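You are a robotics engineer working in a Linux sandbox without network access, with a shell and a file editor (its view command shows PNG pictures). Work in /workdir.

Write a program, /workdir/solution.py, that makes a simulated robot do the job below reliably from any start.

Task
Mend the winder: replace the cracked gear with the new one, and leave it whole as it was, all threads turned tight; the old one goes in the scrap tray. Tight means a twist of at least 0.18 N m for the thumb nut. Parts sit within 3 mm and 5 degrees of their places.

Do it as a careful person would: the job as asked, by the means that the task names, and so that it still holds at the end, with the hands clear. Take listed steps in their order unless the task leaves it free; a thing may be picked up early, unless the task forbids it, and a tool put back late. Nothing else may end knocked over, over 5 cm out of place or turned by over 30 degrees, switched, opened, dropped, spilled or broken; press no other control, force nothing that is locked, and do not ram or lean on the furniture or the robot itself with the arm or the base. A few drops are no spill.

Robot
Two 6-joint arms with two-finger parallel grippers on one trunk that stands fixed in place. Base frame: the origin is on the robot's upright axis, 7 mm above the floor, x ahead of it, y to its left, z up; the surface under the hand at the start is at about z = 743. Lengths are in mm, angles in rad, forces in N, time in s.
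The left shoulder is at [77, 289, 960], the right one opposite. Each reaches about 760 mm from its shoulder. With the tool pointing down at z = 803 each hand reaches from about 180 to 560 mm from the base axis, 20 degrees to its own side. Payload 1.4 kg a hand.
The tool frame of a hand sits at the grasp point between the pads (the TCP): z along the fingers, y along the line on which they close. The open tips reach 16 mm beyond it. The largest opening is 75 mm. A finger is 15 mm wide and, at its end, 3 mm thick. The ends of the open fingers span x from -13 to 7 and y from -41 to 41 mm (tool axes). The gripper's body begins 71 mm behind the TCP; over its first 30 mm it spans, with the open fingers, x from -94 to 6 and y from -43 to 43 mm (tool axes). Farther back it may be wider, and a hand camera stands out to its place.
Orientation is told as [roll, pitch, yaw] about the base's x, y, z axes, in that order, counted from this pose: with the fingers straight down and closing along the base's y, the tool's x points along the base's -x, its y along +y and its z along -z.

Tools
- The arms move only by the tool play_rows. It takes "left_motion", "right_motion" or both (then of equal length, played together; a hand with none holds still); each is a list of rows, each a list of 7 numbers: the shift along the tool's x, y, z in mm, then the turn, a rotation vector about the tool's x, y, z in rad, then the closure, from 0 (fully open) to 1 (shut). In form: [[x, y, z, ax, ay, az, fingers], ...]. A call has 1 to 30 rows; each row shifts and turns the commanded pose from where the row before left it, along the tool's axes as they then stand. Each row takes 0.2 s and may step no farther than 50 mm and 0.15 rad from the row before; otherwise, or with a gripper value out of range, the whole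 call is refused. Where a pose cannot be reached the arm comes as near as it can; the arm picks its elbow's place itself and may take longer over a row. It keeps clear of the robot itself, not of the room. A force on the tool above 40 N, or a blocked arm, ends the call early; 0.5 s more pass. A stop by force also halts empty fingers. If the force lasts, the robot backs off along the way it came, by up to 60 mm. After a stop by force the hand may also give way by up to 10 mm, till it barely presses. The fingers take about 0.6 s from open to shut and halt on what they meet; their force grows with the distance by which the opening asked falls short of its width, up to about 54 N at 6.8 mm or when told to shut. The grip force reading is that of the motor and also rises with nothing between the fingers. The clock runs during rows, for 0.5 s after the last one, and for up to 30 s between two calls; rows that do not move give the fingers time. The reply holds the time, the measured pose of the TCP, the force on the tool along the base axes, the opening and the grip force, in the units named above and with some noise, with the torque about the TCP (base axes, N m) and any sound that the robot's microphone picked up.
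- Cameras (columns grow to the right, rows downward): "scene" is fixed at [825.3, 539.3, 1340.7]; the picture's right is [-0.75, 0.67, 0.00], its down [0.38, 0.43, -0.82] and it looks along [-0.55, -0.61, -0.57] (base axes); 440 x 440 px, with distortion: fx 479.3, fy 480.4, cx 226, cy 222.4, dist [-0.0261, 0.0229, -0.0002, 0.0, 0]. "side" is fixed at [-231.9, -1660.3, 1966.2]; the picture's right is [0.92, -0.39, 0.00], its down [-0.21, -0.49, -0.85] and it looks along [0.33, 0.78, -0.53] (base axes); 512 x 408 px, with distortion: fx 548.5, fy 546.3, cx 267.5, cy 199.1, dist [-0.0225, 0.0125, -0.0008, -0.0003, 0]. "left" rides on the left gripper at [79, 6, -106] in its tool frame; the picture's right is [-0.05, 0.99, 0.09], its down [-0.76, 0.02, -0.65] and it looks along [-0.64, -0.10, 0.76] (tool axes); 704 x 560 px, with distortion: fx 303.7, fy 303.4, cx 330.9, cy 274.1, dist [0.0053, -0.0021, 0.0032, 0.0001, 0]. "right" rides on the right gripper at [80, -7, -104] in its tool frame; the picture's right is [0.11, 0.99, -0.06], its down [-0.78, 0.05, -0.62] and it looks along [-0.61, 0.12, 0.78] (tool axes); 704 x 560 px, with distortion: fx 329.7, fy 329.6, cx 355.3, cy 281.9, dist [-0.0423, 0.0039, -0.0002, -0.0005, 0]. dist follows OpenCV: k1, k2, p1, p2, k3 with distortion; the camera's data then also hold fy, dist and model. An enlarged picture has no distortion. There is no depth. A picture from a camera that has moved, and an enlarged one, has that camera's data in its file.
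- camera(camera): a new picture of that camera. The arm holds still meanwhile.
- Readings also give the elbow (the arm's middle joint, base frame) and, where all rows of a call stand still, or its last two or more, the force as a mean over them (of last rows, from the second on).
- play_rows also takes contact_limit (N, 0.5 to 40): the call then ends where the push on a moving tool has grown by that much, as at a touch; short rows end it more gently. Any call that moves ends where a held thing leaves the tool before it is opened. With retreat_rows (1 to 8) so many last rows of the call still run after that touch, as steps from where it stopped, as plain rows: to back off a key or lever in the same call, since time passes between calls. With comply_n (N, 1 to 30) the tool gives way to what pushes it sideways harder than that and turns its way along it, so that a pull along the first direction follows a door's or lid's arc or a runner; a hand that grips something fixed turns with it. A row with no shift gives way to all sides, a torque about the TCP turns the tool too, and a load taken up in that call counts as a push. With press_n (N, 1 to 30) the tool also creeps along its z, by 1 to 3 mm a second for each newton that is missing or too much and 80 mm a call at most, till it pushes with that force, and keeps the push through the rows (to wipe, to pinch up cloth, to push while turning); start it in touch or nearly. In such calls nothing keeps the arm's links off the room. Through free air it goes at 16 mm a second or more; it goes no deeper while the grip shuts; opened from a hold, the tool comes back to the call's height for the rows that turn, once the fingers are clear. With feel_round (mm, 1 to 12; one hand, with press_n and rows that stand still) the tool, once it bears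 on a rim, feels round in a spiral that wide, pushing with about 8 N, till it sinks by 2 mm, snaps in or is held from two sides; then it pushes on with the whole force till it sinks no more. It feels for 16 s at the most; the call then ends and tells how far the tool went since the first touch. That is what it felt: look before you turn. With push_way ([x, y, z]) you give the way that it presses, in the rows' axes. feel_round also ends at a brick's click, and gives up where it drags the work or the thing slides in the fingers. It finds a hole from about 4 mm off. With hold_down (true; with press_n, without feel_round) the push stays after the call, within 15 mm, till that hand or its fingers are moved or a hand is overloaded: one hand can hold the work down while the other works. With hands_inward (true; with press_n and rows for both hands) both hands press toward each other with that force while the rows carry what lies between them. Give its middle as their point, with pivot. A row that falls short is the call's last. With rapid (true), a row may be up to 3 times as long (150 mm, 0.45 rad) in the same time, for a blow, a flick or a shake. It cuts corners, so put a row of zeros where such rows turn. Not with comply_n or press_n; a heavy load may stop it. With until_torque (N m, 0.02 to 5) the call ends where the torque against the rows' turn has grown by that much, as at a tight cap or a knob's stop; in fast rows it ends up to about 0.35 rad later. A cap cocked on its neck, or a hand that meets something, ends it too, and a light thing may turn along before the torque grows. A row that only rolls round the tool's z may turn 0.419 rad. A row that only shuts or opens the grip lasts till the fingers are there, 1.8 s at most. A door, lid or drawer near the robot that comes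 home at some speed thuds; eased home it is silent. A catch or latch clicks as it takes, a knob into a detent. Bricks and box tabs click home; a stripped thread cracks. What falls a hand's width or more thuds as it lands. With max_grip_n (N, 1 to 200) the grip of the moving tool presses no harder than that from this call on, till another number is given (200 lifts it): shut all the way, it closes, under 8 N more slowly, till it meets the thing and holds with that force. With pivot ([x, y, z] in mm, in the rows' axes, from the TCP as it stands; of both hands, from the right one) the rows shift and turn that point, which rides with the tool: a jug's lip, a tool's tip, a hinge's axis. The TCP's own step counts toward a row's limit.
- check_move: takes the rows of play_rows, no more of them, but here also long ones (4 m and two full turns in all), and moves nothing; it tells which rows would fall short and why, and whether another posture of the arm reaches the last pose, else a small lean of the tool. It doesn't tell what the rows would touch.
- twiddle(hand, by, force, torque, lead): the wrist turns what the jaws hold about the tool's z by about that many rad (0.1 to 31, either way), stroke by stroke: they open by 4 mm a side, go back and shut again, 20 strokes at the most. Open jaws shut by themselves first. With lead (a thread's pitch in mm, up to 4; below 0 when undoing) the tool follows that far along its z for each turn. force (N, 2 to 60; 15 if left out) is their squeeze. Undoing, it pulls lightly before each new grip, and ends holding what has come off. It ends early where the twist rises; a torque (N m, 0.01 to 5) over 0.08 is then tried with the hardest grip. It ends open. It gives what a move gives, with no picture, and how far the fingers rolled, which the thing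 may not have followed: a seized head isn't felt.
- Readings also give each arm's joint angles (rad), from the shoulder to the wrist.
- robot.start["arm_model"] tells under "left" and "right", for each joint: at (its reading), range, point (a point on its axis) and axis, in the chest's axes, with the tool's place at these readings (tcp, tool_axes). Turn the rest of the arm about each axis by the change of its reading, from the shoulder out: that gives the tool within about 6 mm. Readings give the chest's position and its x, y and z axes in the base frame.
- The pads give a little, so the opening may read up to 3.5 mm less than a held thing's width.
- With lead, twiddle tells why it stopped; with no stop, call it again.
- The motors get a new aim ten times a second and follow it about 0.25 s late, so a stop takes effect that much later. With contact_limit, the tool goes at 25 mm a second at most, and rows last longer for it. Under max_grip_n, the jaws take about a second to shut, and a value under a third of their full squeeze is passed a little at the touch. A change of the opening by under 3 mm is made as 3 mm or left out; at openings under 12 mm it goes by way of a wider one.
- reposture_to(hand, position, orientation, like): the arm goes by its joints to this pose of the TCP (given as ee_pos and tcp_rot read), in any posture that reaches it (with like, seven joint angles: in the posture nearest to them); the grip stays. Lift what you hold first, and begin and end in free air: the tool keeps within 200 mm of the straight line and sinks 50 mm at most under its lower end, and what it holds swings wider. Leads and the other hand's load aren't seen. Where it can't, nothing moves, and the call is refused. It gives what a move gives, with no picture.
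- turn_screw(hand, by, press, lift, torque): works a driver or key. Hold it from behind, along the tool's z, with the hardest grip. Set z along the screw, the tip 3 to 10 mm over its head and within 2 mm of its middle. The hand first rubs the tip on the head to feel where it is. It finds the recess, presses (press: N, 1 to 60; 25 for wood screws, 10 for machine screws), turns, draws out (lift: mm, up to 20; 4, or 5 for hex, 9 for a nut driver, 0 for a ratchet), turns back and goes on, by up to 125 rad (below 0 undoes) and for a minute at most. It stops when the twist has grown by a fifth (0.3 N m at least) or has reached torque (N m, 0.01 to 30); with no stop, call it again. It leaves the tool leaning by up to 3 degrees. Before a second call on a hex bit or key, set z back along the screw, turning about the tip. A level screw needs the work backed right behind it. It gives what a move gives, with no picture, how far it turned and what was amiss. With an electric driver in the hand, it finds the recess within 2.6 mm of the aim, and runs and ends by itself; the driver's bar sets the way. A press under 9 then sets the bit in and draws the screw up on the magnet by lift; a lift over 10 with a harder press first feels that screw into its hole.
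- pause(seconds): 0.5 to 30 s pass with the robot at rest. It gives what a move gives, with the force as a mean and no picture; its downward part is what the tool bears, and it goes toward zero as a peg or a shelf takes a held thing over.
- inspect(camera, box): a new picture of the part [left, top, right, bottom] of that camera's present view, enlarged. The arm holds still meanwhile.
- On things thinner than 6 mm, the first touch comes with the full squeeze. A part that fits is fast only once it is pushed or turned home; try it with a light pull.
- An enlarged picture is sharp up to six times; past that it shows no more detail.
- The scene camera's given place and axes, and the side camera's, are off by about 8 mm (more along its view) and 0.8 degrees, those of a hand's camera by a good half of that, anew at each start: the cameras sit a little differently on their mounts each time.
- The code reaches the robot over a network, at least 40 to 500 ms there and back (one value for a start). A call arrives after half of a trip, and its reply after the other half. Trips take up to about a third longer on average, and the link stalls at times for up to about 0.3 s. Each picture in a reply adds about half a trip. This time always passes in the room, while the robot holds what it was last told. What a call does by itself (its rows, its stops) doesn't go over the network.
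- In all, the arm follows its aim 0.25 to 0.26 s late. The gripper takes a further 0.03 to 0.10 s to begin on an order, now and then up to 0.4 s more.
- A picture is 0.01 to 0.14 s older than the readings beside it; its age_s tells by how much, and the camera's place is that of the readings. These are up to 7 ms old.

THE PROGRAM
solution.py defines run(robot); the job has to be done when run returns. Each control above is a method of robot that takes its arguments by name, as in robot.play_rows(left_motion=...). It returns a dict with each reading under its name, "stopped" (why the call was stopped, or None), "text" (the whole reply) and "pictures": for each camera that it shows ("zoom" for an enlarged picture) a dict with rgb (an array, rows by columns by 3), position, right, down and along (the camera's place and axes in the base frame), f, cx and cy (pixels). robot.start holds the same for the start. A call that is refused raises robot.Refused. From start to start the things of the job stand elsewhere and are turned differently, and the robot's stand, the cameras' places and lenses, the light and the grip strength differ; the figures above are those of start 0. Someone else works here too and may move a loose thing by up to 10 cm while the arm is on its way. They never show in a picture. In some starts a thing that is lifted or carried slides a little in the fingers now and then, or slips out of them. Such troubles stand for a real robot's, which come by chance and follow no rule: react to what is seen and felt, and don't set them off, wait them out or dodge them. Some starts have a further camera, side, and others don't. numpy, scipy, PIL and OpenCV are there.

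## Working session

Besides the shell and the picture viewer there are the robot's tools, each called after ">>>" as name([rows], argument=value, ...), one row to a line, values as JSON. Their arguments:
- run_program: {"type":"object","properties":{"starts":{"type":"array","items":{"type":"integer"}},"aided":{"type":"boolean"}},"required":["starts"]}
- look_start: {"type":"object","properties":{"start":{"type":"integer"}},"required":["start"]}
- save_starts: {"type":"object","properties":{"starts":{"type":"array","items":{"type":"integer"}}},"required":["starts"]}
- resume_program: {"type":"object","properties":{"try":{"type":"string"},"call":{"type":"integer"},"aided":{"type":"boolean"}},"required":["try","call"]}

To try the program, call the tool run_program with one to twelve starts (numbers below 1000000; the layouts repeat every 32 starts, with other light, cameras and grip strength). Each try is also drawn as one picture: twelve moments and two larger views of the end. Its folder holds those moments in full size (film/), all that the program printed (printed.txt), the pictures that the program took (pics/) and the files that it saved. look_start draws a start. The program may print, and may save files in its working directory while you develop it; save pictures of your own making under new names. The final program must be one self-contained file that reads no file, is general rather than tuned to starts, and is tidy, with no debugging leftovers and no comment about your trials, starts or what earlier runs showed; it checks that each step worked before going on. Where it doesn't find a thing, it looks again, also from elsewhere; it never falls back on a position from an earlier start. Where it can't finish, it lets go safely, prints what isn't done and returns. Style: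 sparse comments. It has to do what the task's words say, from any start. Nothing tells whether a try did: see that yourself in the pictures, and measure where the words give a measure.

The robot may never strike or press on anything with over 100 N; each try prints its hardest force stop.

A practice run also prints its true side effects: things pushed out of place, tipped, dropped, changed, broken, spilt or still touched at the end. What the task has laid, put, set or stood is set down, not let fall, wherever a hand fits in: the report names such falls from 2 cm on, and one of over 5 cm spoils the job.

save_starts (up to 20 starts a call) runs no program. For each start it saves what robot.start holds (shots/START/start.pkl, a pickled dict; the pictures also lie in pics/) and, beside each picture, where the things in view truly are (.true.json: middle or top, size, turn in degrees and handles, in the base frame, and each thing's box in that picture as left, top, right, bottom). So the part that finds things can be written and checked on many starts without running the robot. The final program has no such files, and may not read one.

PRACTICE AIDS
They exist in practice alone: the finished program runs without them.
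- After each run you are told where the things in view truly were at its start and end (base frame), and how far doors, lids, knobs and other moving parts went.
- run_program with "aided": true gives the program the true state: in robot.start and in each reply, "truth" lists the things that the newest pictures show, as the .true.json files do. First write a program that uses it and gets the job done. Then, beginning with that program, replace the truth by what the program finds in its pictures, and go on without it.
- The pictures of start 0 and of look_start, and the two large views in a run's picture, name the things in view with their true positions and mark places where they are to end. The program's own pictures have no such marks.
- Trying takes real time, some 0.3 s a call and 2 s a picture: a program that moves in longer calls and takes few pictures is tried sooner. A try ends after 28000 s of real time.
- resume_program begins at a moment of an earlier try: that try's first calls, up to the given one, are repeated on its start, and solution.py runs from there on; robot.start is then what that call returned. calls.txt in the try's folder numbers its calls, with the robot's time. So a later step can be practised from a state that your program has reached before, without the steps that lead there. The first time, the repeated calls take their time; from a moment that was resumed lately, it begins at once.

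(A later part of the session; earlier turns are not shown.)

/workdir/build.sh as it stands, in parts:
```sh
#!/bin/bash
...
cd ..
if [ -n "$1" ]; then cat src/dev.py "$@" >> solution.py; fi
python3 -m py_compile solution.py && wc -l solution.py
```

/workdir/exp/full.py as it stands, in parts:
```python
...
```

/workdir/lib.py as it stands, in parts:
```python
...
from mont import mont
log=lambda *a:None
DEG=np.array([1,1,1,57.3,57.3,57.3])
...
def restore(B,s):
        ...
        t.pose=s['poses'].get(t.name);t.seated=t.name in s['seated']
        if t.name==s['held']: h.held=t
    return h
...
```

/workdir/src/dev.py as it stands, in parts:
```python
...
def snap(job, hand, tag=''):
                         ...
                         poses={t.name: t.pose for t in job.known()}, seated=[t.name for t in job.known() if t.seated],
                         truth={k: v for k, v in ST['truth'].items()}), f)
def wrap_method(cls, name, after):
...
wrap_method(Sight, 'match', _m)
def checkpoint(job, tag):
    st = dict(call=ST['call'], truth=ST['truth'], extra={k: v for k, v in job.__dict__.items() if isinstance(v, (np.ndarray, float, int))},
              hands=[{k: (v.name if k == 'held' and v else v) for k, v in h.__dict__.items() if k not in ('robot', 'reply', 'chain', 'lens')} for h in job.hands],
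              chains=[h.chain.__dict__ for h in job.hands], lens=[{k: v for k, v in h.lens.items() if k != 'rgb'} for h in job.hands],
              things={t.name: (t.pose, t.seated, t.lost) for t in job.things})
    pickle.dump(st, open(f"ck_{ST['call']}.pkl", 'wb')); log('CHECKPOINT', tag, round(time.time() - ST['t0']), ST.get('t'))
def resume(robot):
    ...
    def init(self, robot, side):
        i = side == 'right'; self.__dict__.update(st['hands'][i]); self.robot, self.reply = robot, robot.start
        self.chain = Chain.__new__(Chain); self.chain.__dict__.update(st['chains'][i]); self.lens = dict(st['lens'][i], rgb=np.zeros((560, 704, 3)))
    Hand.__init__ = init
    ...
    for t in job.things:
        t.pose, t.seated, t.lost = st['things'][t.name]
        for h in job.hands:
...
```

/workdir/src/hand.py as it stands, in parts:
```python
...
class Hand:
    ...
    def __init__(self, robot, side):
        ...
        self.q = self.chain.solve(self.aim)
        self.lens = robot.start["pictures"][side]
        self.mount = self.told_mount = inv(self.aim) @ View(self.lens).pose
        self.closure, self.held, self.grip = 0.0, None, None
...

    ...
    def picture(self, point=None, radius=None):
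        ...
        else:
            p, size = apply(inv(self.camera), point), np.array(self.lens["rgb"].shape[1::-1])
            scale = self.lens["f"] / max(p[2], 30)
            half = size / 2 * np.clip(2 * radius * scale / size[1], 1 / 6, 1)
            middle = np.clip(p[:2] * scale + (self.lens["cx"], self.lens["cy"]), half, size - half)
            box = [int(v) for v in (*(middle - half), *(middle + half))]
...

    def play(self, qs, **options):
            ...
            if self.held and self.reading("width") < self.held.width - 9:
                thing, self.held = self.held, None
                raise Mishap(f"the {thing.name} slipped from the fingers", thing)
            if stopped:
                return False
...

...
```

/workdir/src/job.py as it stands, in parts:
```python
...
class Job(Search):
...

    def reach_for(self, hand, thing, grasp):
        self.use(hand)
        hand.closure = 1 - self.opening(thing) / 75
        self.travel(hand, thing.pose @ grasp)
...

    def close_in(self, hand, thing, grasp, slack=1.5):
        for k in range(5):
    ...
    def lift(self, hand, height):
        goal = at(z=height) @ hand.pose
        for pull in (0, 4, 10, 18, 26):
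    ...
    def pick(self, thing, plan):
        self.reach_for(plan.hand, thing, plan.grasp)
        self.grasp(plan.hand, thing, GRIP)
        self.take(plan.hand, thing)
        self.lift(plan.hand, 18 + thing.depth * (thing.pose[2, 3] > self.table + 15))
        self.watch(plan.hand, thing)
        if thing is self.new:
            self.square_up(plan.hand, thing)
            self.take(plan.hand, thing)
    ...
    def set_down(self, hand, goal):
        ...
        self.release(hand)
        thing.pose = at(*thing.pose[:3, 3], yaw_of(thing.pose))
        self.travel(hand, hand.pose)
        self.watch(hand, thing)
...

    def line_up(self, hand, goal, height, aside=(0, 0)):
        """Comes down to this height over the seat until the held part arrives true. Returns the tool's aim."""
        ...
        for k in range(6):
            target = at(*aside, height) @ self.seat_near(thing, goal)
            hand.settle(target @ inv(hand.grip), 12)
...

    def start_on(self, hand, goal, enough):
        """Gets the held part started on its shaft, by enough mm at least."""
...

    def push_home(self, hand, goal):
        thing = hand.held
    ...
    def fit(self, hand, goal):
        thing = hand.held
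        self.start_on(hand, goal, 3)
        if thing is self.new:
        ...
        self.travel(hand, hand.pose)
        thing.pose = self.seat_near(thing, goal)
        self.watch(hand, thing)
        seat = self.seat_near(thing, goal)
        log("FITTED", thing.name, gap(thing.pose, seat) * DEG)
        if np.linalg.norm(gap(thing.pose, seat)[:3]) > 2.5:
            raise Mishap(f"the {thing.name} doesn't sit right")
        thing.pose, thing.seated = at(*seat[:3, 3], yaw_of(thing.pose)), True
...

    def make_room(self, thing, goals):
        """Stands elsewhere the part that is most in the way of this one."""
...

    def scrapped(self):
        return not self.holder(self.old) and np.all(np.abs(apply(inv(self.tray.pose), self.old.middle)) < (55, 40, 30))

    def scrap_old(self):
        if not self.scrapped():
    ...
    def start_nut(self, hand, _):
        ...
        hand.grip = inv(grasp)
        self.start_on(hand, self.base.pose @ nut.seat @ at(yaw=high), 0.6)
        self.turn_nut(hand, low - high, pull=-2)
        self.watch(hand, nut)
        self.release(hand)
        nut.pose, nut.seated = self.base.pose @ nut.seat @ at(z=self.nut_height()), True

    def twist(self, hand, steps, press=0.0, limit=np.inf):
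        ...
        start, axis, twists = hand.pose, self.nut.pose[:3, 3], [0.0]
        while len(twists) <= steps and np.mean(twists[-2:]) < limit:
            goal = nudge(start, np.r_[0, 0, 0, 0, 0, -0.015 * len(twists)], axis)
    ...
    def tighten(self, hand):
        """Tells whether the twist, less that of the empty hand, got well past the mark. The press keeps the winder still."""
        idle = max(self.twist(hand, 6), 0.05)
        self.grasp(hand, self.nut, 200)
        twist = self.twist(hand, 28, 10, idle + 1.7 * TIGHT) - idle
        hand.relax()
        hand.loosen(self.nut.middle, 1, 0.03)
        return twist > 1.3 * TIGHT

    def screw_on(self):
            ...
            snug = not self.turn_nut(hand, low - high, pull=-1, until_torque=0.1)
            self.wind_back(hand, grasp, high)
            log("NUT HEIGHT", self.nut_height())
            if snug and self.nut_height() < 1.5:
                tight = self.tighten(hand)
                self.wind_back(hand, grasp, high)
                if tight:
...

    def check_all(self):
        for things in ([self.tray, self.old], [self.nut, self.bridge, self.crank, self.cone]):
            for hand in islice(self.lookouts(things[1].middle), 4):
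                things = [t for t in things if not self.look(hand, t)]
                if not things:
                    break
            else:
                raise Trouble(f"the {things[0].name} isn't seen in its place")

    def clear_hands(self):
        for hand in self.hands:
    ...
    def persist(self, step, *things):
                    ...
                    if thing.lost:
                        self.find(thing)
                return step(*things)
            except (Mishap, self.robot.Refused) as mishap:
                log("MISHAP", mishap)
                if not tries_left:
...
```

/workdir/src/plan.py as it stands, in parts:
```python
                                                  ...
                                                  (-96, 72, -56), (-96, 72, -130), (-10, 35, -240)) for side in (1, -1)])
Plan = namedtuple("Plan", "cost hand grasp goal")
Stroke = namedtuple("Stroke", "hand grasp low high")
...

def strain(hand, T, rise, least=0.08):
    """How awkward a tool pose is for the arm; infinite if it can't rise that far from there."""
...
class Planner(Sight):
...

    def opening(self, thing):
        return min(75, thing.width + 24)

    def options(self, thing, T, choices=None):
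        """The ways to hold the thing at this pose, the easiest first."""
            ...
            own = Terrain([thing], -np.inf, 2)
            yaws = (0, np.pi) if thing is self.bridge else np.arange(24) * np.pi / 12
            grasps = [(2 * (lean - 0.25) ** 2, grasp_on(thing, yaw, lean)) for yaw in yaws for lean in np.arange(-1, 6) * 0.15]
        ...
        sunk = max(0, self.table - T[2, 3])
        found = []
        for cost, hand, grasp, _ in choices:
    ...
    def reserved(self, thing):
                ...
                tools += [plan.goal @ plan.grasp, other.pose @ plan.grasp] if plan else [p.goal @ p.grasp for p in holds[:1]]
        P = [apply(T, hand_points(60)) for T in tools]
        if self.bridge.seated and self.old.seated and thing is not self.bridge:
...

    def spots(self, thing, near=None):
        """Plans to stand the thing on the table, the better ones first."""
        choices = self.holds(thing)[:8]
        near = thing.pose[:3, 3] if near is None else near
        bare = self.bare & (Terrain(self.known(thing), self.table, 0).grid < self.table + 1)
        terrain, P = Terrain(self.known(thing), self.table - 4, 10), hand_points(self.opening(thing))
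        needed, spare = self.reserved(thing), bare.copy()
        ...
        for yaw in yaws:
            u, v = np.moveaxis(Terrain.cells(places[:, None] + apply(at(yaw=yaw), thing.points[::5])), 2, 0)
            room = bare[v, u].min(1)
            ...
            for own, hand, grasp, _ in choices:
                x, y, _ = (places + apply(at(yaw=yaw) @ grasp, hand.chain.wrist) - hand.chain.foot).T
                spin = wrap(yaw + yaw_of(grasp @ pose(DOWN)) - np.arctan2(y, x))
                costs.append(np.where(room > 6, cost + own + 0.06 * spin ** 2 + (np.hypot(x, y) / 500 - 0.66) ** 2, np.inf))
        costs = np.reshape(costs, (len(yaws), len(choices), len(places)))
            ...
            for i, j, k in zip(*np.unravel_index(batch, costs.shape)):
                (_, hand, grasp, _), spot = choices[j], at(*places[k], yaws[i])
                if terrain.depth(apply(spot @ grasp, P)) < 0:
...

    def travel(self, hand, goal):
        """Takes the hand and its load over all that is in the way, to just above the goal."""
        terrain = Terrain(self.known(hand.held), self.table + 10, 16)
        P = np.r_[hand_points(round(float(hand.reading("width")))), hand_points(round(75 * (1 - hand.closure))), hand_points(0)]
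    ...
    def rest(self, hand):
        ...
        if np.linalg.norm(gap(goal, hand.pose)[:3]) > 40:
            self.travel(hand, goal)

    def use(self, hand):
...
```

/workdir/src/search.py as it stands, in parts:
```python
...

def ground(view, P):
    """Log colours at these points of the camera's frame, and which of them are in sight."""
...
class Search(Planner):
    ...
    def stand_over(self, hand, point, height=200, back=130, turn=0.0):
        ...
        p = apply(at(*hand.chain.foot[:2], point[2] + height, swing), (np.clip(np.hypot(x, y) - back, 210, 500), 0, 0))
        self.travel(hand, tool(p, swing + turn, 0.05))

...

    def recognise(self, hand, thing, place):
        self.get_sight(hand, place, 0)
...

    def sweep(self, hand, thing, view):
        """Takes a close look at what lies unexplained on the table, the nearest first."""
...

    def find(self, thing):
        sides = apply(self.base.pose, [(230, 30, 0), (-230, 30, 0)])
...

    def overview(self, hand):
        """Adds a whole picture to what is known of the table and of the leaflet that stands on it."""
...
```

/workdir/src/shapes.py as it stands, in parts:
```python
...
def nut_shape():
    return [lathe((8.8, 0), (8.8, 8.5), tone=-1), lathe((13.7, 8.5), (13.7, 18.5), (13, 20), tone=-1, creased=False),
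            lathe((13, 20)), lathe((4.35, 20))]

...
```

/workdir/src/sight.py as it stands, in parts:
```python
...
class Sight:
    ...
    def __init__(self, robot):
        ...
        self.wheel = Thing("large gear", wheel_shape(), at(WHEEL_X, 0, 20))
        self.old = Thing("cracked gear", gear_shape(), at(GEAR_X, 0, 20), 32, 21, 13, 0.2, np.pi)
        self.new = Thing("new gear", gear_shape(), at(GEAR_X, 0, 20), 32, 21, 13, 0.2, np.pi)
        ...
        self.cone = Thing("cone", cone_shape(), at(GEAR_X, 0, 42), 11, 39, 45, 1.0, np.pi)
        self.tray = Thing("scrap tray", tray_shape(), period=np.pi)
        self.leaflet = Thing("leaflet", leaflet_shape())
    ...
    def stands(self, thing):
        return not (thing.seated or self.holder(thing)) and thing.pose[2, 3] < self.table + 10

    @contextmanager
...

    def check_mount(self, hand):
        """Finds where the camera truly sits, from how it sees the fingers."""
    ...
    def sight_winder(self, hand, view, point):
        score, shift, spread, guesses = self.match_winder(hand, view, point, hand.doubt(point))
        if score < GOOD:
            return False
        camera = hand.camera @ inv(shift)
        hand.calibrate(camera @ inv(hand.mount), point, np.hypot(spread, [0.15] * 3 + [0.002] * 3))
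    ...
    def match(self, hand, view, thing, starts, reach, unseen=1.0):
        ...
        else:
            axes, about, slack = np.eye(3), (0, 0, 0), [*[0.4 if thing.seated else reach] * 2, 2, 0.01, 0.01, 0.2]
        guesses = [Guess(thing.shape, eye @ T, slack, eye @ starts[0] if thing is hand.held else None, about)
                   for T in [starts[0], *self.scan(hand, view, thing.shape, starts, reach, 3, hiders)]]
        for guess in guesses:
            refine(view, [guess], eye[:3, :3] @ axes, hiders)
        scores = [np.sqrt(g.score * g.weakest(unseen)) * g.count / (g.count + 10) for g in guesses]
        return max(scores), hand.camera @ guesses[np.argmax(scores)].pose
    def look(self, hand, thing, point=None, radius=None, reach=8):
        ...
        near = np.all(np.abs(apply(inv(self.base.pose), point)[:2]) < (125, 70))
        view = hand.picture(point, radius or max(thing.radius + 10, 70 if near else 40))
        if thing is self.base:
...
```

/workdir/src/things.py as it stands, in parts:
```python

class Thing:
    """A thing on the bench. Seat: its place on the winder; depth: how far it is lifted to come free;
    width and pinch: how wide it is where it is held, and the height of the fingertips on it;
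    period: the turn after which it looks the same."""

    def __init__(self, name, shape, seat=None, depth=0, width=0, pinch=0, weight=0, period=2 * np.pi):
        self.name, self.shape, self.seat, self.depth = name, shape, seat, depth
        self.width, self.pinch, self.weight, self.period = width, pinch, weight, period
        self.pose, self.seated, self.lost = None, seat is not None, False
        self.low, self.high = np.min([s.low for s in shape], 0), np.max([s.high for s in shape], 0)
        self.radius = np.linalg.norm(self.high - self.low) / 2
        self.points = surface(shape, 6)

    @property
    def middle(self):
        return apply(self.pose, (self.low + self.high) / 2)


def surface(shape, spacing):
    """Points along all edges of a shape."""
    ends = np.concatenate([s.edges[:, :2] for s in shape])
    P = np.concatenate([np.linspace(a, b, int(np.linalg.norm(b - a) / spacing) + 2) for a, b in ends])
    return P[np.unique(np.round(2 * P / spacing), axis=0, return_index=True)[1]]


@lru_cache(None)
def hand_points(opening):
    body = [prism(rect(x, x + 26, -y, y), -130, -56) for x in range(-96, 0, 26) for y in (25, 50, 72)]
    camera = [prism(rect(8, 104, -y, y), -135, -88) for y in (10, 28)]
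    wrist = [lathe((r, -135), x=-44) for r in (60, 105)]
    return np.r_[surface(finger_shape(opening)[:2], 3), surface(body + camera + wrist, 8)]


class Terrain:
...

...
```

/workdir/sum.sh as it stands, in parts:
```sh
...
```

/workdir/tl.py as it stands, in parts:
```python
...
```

```bash
cd /workdir; cp -r src old/src21; cat > /tmp/e.py <<'E'
from sub import *
sub('src/shapes.py','''    return [lathe((8.8, 0), (8.8, 8.5), tone=-1), lathe((13.7, 8.5), (13.7, 18.5), (13, 20), tone=-1, creased=False),
            lathe((13, 20)), lathe((4.35, 20))]''','''    return [lathe((9, 0), (9, 8.5), tone=-1), lathe((14, 8.5), (14, 18.5), (13.2, 20), tone=-1, creased=False),
            lathe((13.2, 20)), lathe((4.35, 20))]''')
f='src/things.py'
between(f,'class Thing:','def surface','''class Thing:
    """A thing on the bench. Seat: its place on the winder; period: the turn after which it looks the same.
    Askew: it may lie anyhow, on anything; fallen: it is off its foot."""

    def __init__(self, name, shape, seat=None, period=2 * np.pi):
        self.name, self.shape, self.seat, self.period = name, shape, seat, period
        self.pose, self.seated = None, seat is not None
        self.lost = self.askew = self.fallen = False
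        self.low, self.high = np.min([s.low for s in shape], 0), np.max([s.high for s in shape], 0)
        self.centre, self.radius = (self.low + self.high) / 2, np.linalg.norm(self.high - self.low) / 2
        self.points = surface(shape, 6)

    @property
    def middle(self):
        return apply(self.pose, self.centre)

    def bottom(self, T):
        return apply(T, self.points)[:, 2].min()


class Part(Thing):
    """Depth: how far it is lifted to come free. Upright, it is held with the fingertips at the height pinch;
    fallen, by its neck; widths tells how wide it is there. From a tilt under steady it rights itself."""

    def __init__(self, name, shape, seat, period, depth, weight, pinch, widths, neck=None, steady=0.4):
        super().__init__(name, shape, seat, period)
        self.depth, self.weight, self.pinch, self.widths, self.neck, self.steady = depth, weight, pinch, widths, neck, steady

    @property
    def width(self):
        return self.widths[self.fallen]

    @property
    def opening(self):
        return self.width + 24


''')
f='src/sight.py'
between(f,'        self.old = Thing(','        self.tray =','''        self.old, self.new = (Part(name, gear_shape(), at(GEAR_X, 0, 20), np.pi, 32, 0.2, 13, (21, 46), (0, 0, 5), 1.0)
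                              for name in ("cracked gear", "new gear"))
        self.new.seated = False
        self.bridge = Part("bridge", bridge_shape(), at(0, 0, 33), 2 * np.pi, 20, 1.9, 1, (38,))
        self.nut = Part("thumb nut", nut_shape(), at(STUD_X, 0, 41), 0, 8.7, 0.15, 5, (27, 27), (0, 0, 14))
        self.crank = Part("crank", crank_shape(), at(WHEEL_X, 0, 42), 2 * np.pi, 11, 0.8, 2.5, (30, 16), (0, -34, 28))
        self.cone = Part("cone", cone_shape(), at(GEAR_X, 0, 42), np.pi, 11, 1.0, 45, (39, 39), (0, 0, 50))
''')
sub(f,'''        return not (thing.seated or self.holder(thing)) and thing.pose[2, 3] < self.table + 10
''','''        return not (thing.seated or thing.askew or self.holder(thing)) and thing.pose[2, 3] < self.table + 10

    def scrapped(self):
        return not self.holder(self.old) and np.all(np.abs(apply(inv(self.tray.pose), self.old.middle)) < (55, 40, 32))
''')
sub(f,'''        if score < GOOD:
            return False
        camera''','''        if score < (FAIR if any(t.lost and t.askew for t in self.parts) else GOOD):
            return False
        camera''')
sub(f,'''        else:
            axes, about, slack = np.eye(3), (0, 0, 0)''','''        elif thing.askew:
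            axes, about, slack = np.eye(3), thing.centre, [reach] * 3 + [0.25] * 3
        else:
            axes, about, slack = np.eye(3), (0, 0, 0)''')
sub(f,'''        guesses = [Guess(thing.shape, eye @ T, slack, eye @ starts[0] if thing is hand.held else None, about)
                   for T in [starts[0], *self.scan(hand, view, thing.shape, starts, reach, 3, hiders)]]
        for guess in guesses:
            refine(view, [guess], eye[:3, :3] @ axes, hiders)
''','''        scale, keep, reaches = (5, 16, (24, 16, 10, 6, 3)) if thing.askew and thing.lost else (3, 4, (12, 6, 3))
        guesses = [Guess(thing.shape, eye @ T, slack, eye @ starts[0] if thing is hand.held else None, about)
                   for T in [starts[0], *self.scan(hand, view, thing.shape, starts, reach, scale, hiders * (len(starts) < 99), keep)]]
        for guess in guesses:
            refine(view, [guess], eye[:3, :3] @ axes, hiders, reaches=reaches)
''')
sub(f,'radius or max(thing.radius + 10, 70 if near else 40)','radius or max(thing.radius + reach + 2, 70 if near else 40)')
sub(f,'''    def check_mount(self, hand):''','''    def in_sight(self, hand, thing):
        T = inv(hand.camera) @ thing.pose
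        seen, whole = (len(hand.lens.outline(thing.shape, T, hiders, 3000, border))
                       for hiders, border in ((self.hiders(hand, thing), 5), ((), -9999)))
        return np.linalg.norm(T[:3, 3]) < 450 and seen > 0.7 * whole

    def check_mount(self, hand):''')
f='src/hand.py'
sub(f,'''        self.lens = robot.start["pictures"][side]
        self.mount = self.told_mount = inv(self.aim) @ View(self.lens).pose''','''        self.lens = View(robot.start["pictures"][side])
        self.mount = self.told_mount = inv(self.aim) @ self.lens.pose''')
sub(f,'''np.array(self.lens["rgb"].shape[1::-1])
            scale = self.lens["f"] / max''','''self.lens.size
            scale = self.lens.f / max''')
sub(f,'(self.lens["cx"], self.lens["cy"])','self.lens.c')
sub(f,'''                thing, self.held = self.held, None
                raise''','''                thing, self.held = self.held, None
                thing.askew = True
                raise''')
f='src/plan.py'
sub(f,'''Plan = namedtuple''','''SIGHT_LINES = np.concatenate([np.linspace((80, 0, -105), (20, y, -20), 30) for y in (-12, 0, 12)])
Plan = namedtuple''')
sub(f,'''def strain(hand''','''def grasps_on(thing):
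    """All grasps, each with its cost."""
    if thing.fallen:
        x, y, _ = thing.pose[:3, 2]
        grasps = [inv(thing.pose) @ tool(apply(thing.pose, thing.neck), np.arctan2(y, x) + flip, lean) @ at(z=-10)
                  for flip in (0, np.pi) for lean in np.arange(-4, 6) * 0.15]
        return [(tilt_of(G @ pose(DOWN)), G) for G in grasps]
    leans = np.arange(-1, 6) * 0.15
    if thing.neck is None:
        return [(2 * (lean - 0.25) ** 2 + abs(x) / 20, at(x) @ grasp_on(thing, yaw, lean))
                for x in range(-60, 61, 30) for yaw in (0, np.pi) for lean in leans]
    return [(2 * (lean - 0.25) ** 2, grasp_on(thing, k * np.pi / 12, lean)) for k in range(24) for lean in leans]


def strain(hand''')
between(f,'    def opening(self, thing):','    def options','')
between(f,'            yaws = (0, np.pi) if thing is self.bridge','        found = []','''            choices = [Plan(cost, hand, G, T) for cost, G in grasps_on(thing) if own.depth(apply(thing.pose @ G, P)) < 0
                       for hand in self.hands]
        rise = thing.high[2] - thing.pinch + 15 if thing.depth < 20 else thing.depth + 15
        sunk, P = max(3 * thing.askew, self.table - thing.bottom(T)), np.r_[P, SIGHT_LINES]
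''')
between(f,'    def spots(self, thing, near=None):','        near = thing.pose','''    def spots(self, thing, near=None, stance=np.eye(4)):
        """Plans to put the thing on the table in this stance, the better ones first."""
        P = hand_points(thing.opening)
        choices = [p for p in self.holds(thing) if apply(stance @ p.grasp, P)[:, 2].min() > -4][:8]
        if not choices:
            return
''')
sub(f,'''self.table - 4, 10), hand_points(self.opening(thing))''','''self.table - 4, 10), np.r_[P, SIGHT_LINES]''')
sub(f,'apply(at(yaw=yaw), thing.points[::5])','apply(at(yaw=yaw) @ stance, thing.points[::5])')
sub(f,'''                x, y, _ = (places + apply(at(yaw=yaw) @ grasp, hand.chain.wrist) - hand.chain.foot).T
                spin = wrap(yaw + yaw_of(grasp @ pose(DOWN)) - np.arctan2(y, x))
                costs.append(np.where(room > 6, cost + own + 0.06 * spin ** 2 + (np.hypot(x, y) / 500 - 0.66) ** 2, np.inf))''','''                T = at(yaw=yaw) @ stance
                x, y, _ = (places + apply(T @ grasp, hand.chain.wrist) - hand.chain.foot).T
                spin, far = wrap(yaw_of(T @ grasp @ pose(DOWN)) - np.arctan2(y, x)), np.hypot(x, y)
                # A part that stays lying has to lie across the arm, where the wrist can tip it.
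                fits = (room > 6) & ((tilt_of(T) <= thing.steady) | (np.abs(x * T[0, 2] + y * T[1, 2]) < 0.2 * far))
                costs.append(np.where(fits, cost + own + 0.06 * spin ** 2 + (far / 500 - 0.66) ** 2, np.inf))''')
sub(f,'choices[j], at(*places[k], yaws[i])','choices[j], at(*places[k], yaws[i]) @ stance')
sub(f,'P = [apply(T, hand_points(60)) for T in tools]','P = [apply(T, np.r_[hand_points(60), SIGHT_LINES]) for T in tools]')
sub(f,'''    def travel(self, hand, goal):''','''    def travel(self, hand, goal, high=False):''')
sub(f,'self.table + 10, 16)','self.table + (90 if high and not hand.held else 10), 16)')
sub(f,'''> 40:
            self.travel(hand, goal)''','''> 40:
            self.travel(hand, goal, True)''')
f='src/search.py'
sub(f,'self.travel(hand, tool(p, swing + turn, 0.05))','self.travel(hand, tool(p, swing + turn, 0.05), True)')
sub(f,'''def ground(view''','''def attitudes(count=130):
    return [at(yaw=2.4 * k) @ pose(rot([0, np.arccos(1 - (2 * k + 1) / count), 0])) for k in range(count)]


def ground(view''')
between(f,'    def recognise(self','    def sweep','''    def ways_to_lie(self, thing, place):
        span = {self.old: np.pi / 7, self.new: np.pi / 7, self.nut: 0.1}.get(thing, thing.period)
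        wide = (-45, 0, 45) if thing.radius > 70 else (0,)
        on_winder = thing.askew and np.all(np.abs(apply(inv(self.base.pose), place)[:2]) < (170, 120))
        poses = [at(*place[:2], self.table + z) @ T for T in grid(wide, wide) for z in ((0, 20, 40) if on_winder else (0,))]
        ways = spun(poses, 0.14, span)
        if thing.askew and thing.neck:
            turns = spun(attitudes(), 0.35, 0.1 if thing is self.cone else span)
            ways += [T @ at(z=20) @ R @ at(*-thing.centre) for T in poses[:2] for R in turns]
        return ways

    def recognise(self, hand, thing, place):
        self.get_sight(hand, place, 0)
        view, was = hand.picture(place, thing.radius + 55), thing.pose
        view.blank(self.hiders(hand, thing, *[t for t in self.things if thing.askew and (t.seated or t is self.tray)]))
        score, thing.pose = self.match(hand, view, thing, self.ways_to_lie(thing, place), 35 if thing.radius > 70 else 65, 0.3)
        if score > FAIR:
            self.get_sight(hand, thing.middle, thing.radius)
            view = hand.picture(thing.middle, thing.radius + 25)
            score, thing.pose = self.match(hand, view, thing, [thing.pose], 25, 0.0)
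            yellowed = view.warmth().colours(view.project(apply(inv(hand.camera), [[thing.middle]]))).mean() > 170
            twin = thing in (self.old, self.new) and yellowed != (thing is self.old)
            log("recognise", thing.name, round(score, 2), yellowed, rel_str(self, thing))
            if score > (GOOD + 0.17 if thing is self.tray else GOOD) and not twin:
                self.size_up(hand, thing)
                return True
        thing.pose = was
        return False

    def size_up(self, hand, thing):
        """Notes how a thing lies that has just been found."""
        if thing.askew and tilt_of(thing.pose) < 0.15 and abs(thing.pose[2, 3] - self.table) < 8:
            self.level(hand, thing)
        thing.fallen = bool(thing.askew and thing.neck and tilt_of(thing.pose) > 0.6)
        if thing is self.new and not thing.askew:
            self.square_up(hand, thing)

    def level(self, hand, thing):
        """Takes the thing as standing flat on the table, if that fits the picture."""
        found, eye = thing.pose, hand.camera[:3, 3]
        ray = found[:3, 3] - eye
        thing.pose, thing.askew = at(*eye + ray * (self.table - eye[2]) / ray[2], yaw_of(found)), False
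        if thing is self.bridge and tilt_of(found) > 0.04 or not self.look(hand, thing):
            thing.pose, thing.askew = found, True

''')
between(f,'    def find(self, thing):','    def overview','''    def rummage(self, hand, thing):
        """Looks below where a part was last, then on the table, then on the winder and in the tray."""
        nooks = [*apply(self.base.pose, [(-80, 0, 0), (0, 0, 0), (80, 0, 0)]), self.tray.pose[:3, 3]]
        nooks.sort(key=lambda p: np.linalg.norm(p - thing.middle))
        return (self.recognise(hand, thing, np.r_[thing.middle[:2], self.table + 10]) or self.sweep(hand, thing, hand.picture())
                or any(self.recognise(hand, thing, place) for place in nooks))

    def find(self, thing):
        sides = apply(self.base.pose, [(230, 30, 0), (-230, 30, 0)])
        for k, hand in enumerate(self.lookouts(*(sides if thing.pose is None else [np.r_[thing.middle[:2], self.table]]))):
            thing.askew |= k > 1 and thing in self.parts and thing.pose is not None
            if thing is self.base:
                found = self.look(hand, thing) or self.spot_winder(hand)
            elif thing.askew:
                self.look(hand, self.base)
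                found = self.rummage(hand, thing)
            else:
                self.look(hand, self.base)
                found = thing.pose is not None and self.look(hand, thing, reach=20) or self.sweep(hand, thing, hand.picture())
            if found:
                thing.lost = False
                return
        raise Trouble(f"the {thing.name} can't be found")

    def take_stock(self, *points):
        """Makes sure that nobody has moved the loose things round these points."""
        for thing in filter(self.stands, [self.tray, *self.parts]):
            if np.linalg.norm((points - thing.middle)[:, :2], axis=1).min() < 150 + thing.radius:
                was, hands = thing.pose, sorted(self.hands, key=lambda h: np.linalg.norm(h.pose[:3, 3] - thing.middle))
                eyes = chain((h for h in hands if self.in_sight(h, thing)), islice(self.lookouts(thing.middle), 1))
                seen = any(self.look(hand, thing, reach=20) for hand in eyes)
                thing.pose = was
                if not seen:
                    raise Mishap(f"the {thing.name} isn't where it was", thing)

''')
f='src/job.py'
between(f,'    def reach_for(self','    def close_in','''    def reach_for(self, hand, thing, grasp, *onward):
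        def hover():
            self.use(hand)
            hand.closure = 1 - thing.opening / 75
            self.travel(hand, thing.pose @ grasp, True)

        hover()
        self.take_stock(thing.middle, *onward)
        hover()
        self.travel(hand, thing.pose @ grasp)
        self.close_in(hand, thing, grasp)

''')
sub(f,'self.reach_for(plan.hand, thing, plan.grasp)','self.reach_for(plan.hand, thing, plan.grasp, plan.goal[:3, 3])')
sub(f,'18 + thing.depth * (thing.pose[2, 3] > self.table + 15)','18 + thing.depth * (thing.bottom(thing.pose) > self.table + 15)')
sub(f,'''        if thing is self.new:
            self.square_up''','''        if thing is self.new and not thing.fallen:
            self.square_up''')
sub(f,'''        thing.pose = at(*thing.pose[:3, 3], yaw_of(thing.pose))
''','''        thing.pose = at(*thing.pose[:2, 3], thing.bottom(thing.pose), yaw_of(thing.pose))
        thing.askew = thing.fallen = False
        if tilt_of(goal) > thing.steady:
            thing.pose, thing.askew, thing.fallen = goal, True, True
''')
between(f,'    def start_on(self','    def push_home','''    def started(self, hand, goal):
        thing = hand.held
        hand.loosen(thing.middle, 0.3, 0.002)
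        self.watch(hand, thing)
        miss = gap(thing.pose, self.seat_near(thing, goal))
        log("START ON", thing.name, miss * DEG, hand.reading("ft_force"))
        sunk, aside = (1.2, 1.1) if thing is self.nut else (3, 2)
        return miss[2] < thing.depth - sunk and np.linalg.norm(miss[:2]) < aside

    def start_on(self, hand, goal):
        """Gets the held part started on its shaft, feeling round for it if it lands beside."""
        thing, k = hand.held, np.linspace(0, 1, 49)[1:, None]
        spiral = 9 * np.minimum(k / 0.8, (1 - k) / 0.2) * np.tile(circle(1, n=8), (6, 1))
        for _ in range(3):
            self.travel(hand, self.seat_near(thing, goal) @ inv(hand.grip))
            self.watch(hand, thing)
            aim = self.line_up(hand, goal, thing.depth + 3)
            hand.settle(aim, 12, min(14, thing.depth + 2))
            if self.started(hand, goal):
                return
            hand.follow([at(x, y, -4) @ aim for x, y in spiral], pull=-3)
            if self.started(hand, goal):
                return
        raise Mishap(f"the {thing.name} doesn't go on")

''')
sub(f,'def line_up(self, hand, goal, height, aside=(0, 0)):','def line_up(self, hand, goal, height):')
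s=open(f).read().replace('at(*aside, height)','at(z=height)');open(f,'w').write(s)
sub(f,'self.start_on(hand, goal, 3)','self.start_on(hand, goal)')
sub(f,'''        thing.pose = self.seat_near(thing, goal)
        self.watch(hand, thing)''','''        thing.pose, thing.askew = self.seat_near(thing, goal), False
        seen = self.look(hand, thing) or self.look(hand, thing, radius=2 * thing.radius + 30)''')
sub(f,'''        if np.linalg.norm(gap(thing.pose, seat)[:3]) > 2.5:
            raise Mishap(f"the {thing.name} doesn't sit right")''','''        if not seen or np.linalg.norm(gap(thing.pose, seat)[:3]) > 2.5:
            thing.askew = True
            raise Mishap(f"the {thing.name} doesn't sit right", None if seen else thing)''')
sub(f,'''    def make_room(self''','''    def set_upright(self, thing):
        """Tips a fallen part up as far as the hand can, or else lays it so that it can."""
        for _ in range(4):
            tilt, R = tilt_of(thing.pose), thing.pose[:3, :3]
            rests = [*np.arange(0, thing.steady, 0.18), min(tilt, 2.15)]
            turns = [pose(rot(unit(np.cross(R[:, 2], (0, 0, 1))) * (tilt - rest)) @ R) for rest in rests]
            plan = next((p for T in turns for p in self.spots(thing, stance=at(z=-thing.bottom(T)) @ T)), None)
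            log("upright", tilt, plan and (tilt_of(plan.goal), tilt_of(plan.grasp @ pose(DOWN))))
            if plan:
                self.move(thing, plan)
            else:
                self.make_room(thing, [])
            if not thing.fallen:
                return
        raise Trouble(f"the {thing.name} can't be stood up")

    def make_room(self''')
between(f,'    def scrapped(self):','    def scrap_old','')
sub(f,'''        self.start_on(hand, self.base.pose @ nut.seat @ at(yaw=high), 0.6)
        self.turn_nut(hand, low - high, pull=-2)
        self.watch(hand, nut)
        self.release(hand)
        nut.pose, nut.seated = self.base.pose @ nut.seat @ at(z=self.nut_height()), True''','''        self.start_on(hand, self.base.pose @ nut.seat @ at(yaw=high))
        self.turn_nut(hand, low - high, pull=-2)
        if not self.started(hand, nut.pose):
            raise Mishap("the thumb nut doesn't take the thread")
        self.release(hand)
        nut.pose, nut.seated, nut.askew = self.base.pose @ nut.seat @ at(z=self.nut_height()), True, False''')
sub(f,'''        twist = self.twist(hand, 28, 10, idle + 1.7 * TIGHT) - idle''','''        twist = self.twist(hand, 30, 10, idle + 1.9 * TIGHT) - idle''')
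sub(f,'return twist > 1.3 * TIGHT','return twist > 1.4 * TIGHT')
sub(f,'idle = max(self.twist(hand, 6), 0.05)','idle = max(self.twist(hand, 8), 0.05)')
s=open(f).read().replace('twists[-2:]','twists[-3:]');open(f,'w').write(s)
sub(f,'''            self.wind_back(hand, grasp, high)
            log("NUT HEIGHT", self.nut_height())
            if snug and self.nut_height() < 1.5:
                tight = self.tighten(hand)
''','''            self.wind_back(hand, grasp, np.clip(0.3, low + 0.3, high) if snug else high)
            log("NUT HEIGHT", self.nut_height())
            if snug:
                tight = self.nut_height() < 1.5 and self.tighten(hand)
''')
between(f,'    def check_all(self):','    def clear_hands','''    def check_all(self):
        self.take_stock(self.tray.middle)
        self.scrap_old()
        for thing in (self.nut, self.bridge, self.crank, self.cone):
            eyes = chain((h for h in self.hands if self.in_sight(h, thing)), self.lookouts(self.base.middle))
            if not any(self.look(hand, thing) for hand in eyes):
                raise Trouble(f"the {thing.name} isn't seen in its place")

''')
sub(f,'''                        self.find(thing)
                return''','''                        self.find(thing)
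                    if thing.fallen and not (thing is self.old and self.scrapped()):
                        self.set_upright(thing)
                return''')
import re
for f in ('src/job.py','src/plan.py'):
    s=open(f).read().replace('self.opening(thing)','thing.opening');open(f,'w').write(s)
f='src/dev.py'
sub(f,"lens=[{k: v for k, v in h.lens.items() if k != 'rgb'} for h in job.hands]","lens=[dict(f=h.lens.f, cx=h.lens.c[0], cy=h.lens.c[1], right=[1, 0, 0], down=[0, 1, 0], along=[0, 0, 1], position=[0, 0, 0]) for h in job.hands]")
sub(f,"self.lens = dict(st['lens'][i], rgb=np.zeros((560, 704, 3)))","self.lens = View(dict(st['lens'][i], rgb=np.zeros((560, 704, 3))))")
sub(f,"(t.pose, t.seated, t.lost) for t","(t.pose, t.seated, t.lost, t.askew, t.fallen) for t")
sub(f,"t.pose, t.seated, t.lost = st['things'][t.name]","t.pose, t.seated, t.lost, t.askew, t.fallen = (*st['things'][t.name], False, False)[:5]")
sub(f,"truth={k: v for k, v in ST['truth'].items()})","flags={t.name: (t.lost, t.askew, t.fallen) for t in job.things}, truth={k: v for k, v in ST['truth'].items()})")
sub(f,"def checkpoint(","""def _r(self, r, hand, thing, place): snap(self, hand, 'rec ' + thing.name); log('REC', thing.name, r, apply(inv(self.base.pose), place).round(), ST.pop('m', '')[:6], round(time.time() - ST['t0']))
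wrap_method(Search, 'recognise', _r)
def checkpoint(""")
sub('lib.py',"        if t.name==s['held']","        t.lost,t.askew,t.fallen=s.get('flags',{}).get(t.name,(False,)*3)\n        if t.name==s['held']")
sub('lib.py',"log=lambda *a:None","log=rel_str=lambda *a:None")
E
./py /tmp/e.py && for s in "3 4" "12 13"; do OMP_NUM_THREADS=1 ./py exp/t_plan.py x $s 2>&1 | cut -c1-300 | tail -4 & done; wait
```

```text
3 t3 | cone r26/1.3 | crank r17/1.3 | stroke l11 -1.6 1.6 | thumb  l26/0.9 | bridge l34/1.7 | cracke l43/0.6 | new ge r26/0.2 | bridge l34/0.5 | thumb  l26/0.2 | crank r17/0.2 | cone r26/0.2 t16
4 t3 | cone r17/1.0 | crank r26/1.2 | stroke l0 -1.6 1.6 | thumb  l9/1.1 | bridge r17/1.8 | cracke r17/0.2 | new ge r43/0.7 | bridge r17/0.6 | thumb  l9/0.1 | crank r26/0.2 | cone r17/0.1 t18
12 t3 | cone r17/2.2 | crank r17/1.4 | stroke l0 -1.6 1.6 | thumb  l17/1.1 | bridge r17/1.9 | cracke r17/0.1 | new ge r34/0.5 | bridge r17/0.6 | thumb  l9/0.1 | crank r17/0.2 | cone r17/0.1 t19
13 t3 | cone r17/1.3 | crank r17/1.2 | stroke l0 -1.6 1.6 | thumb  l17/0.9 | bridge r9/1.4 | cracke r17/0.1 | new ge r17/0.1 | bridge r9/0.4 | thumb  l17/0.1 | crank r9/0.2 | cone r26/0.2 t19
```

```bash
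cd /workdir; cat > exp/drop.py <<'E'
SALT, CHANCE = 0, 0.4
_take, _follow = Job.take, Hand.follow
def take(self, hand, thing):
    first = hand.held is not thing
    _take(self, hand, thing)
    if 'rng' not in ST: ST['rng'] = np.random.default_rng(int(abs(self.base.pose[:3, 3]).sum() * 100) + SALT)
    if first and not thing.askew and ST.get('last') is not thing and ST['rng'].random() < CHANCE: ST['drop'] = ST['rng'].uniform(20, 150)
    elif first: ST.pop('drop', 0)
    ST['last'] = thing
def follow(self, poses, *a, **k):
    if self.held and 'drop' in ST:
        d = np.cumsum(np.linalg.norm(np.diff([T[:3, 3] for T in [self.pose, *poses]], axis=0), axis=1))
        if d[-1] > ST['drop']:
            n = int(np.searchsorted(d, ST.pop('drop'))) + 1
            _follow(self, poses[:n], *a, **k); log('DEV DROP', self.held.name)
            self.open(self.reading('width') + 8); self.play([self.q + self.bias] * 4); self.shut(40); poses = poses[n - 1:]
        else: ST['drop'] -= d[-1]
    return _follow(self, poses, *a, **k)
Job.take, Hand.follow = take, follow
E
sed -i 's/MISHAP|SLIP|ALL DONE|heard/MISHAP|ALL DONE|upright/' sum.sh; ./build.sh exp/drop.py exp/full.py
```

```text
1894 solution.py
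```

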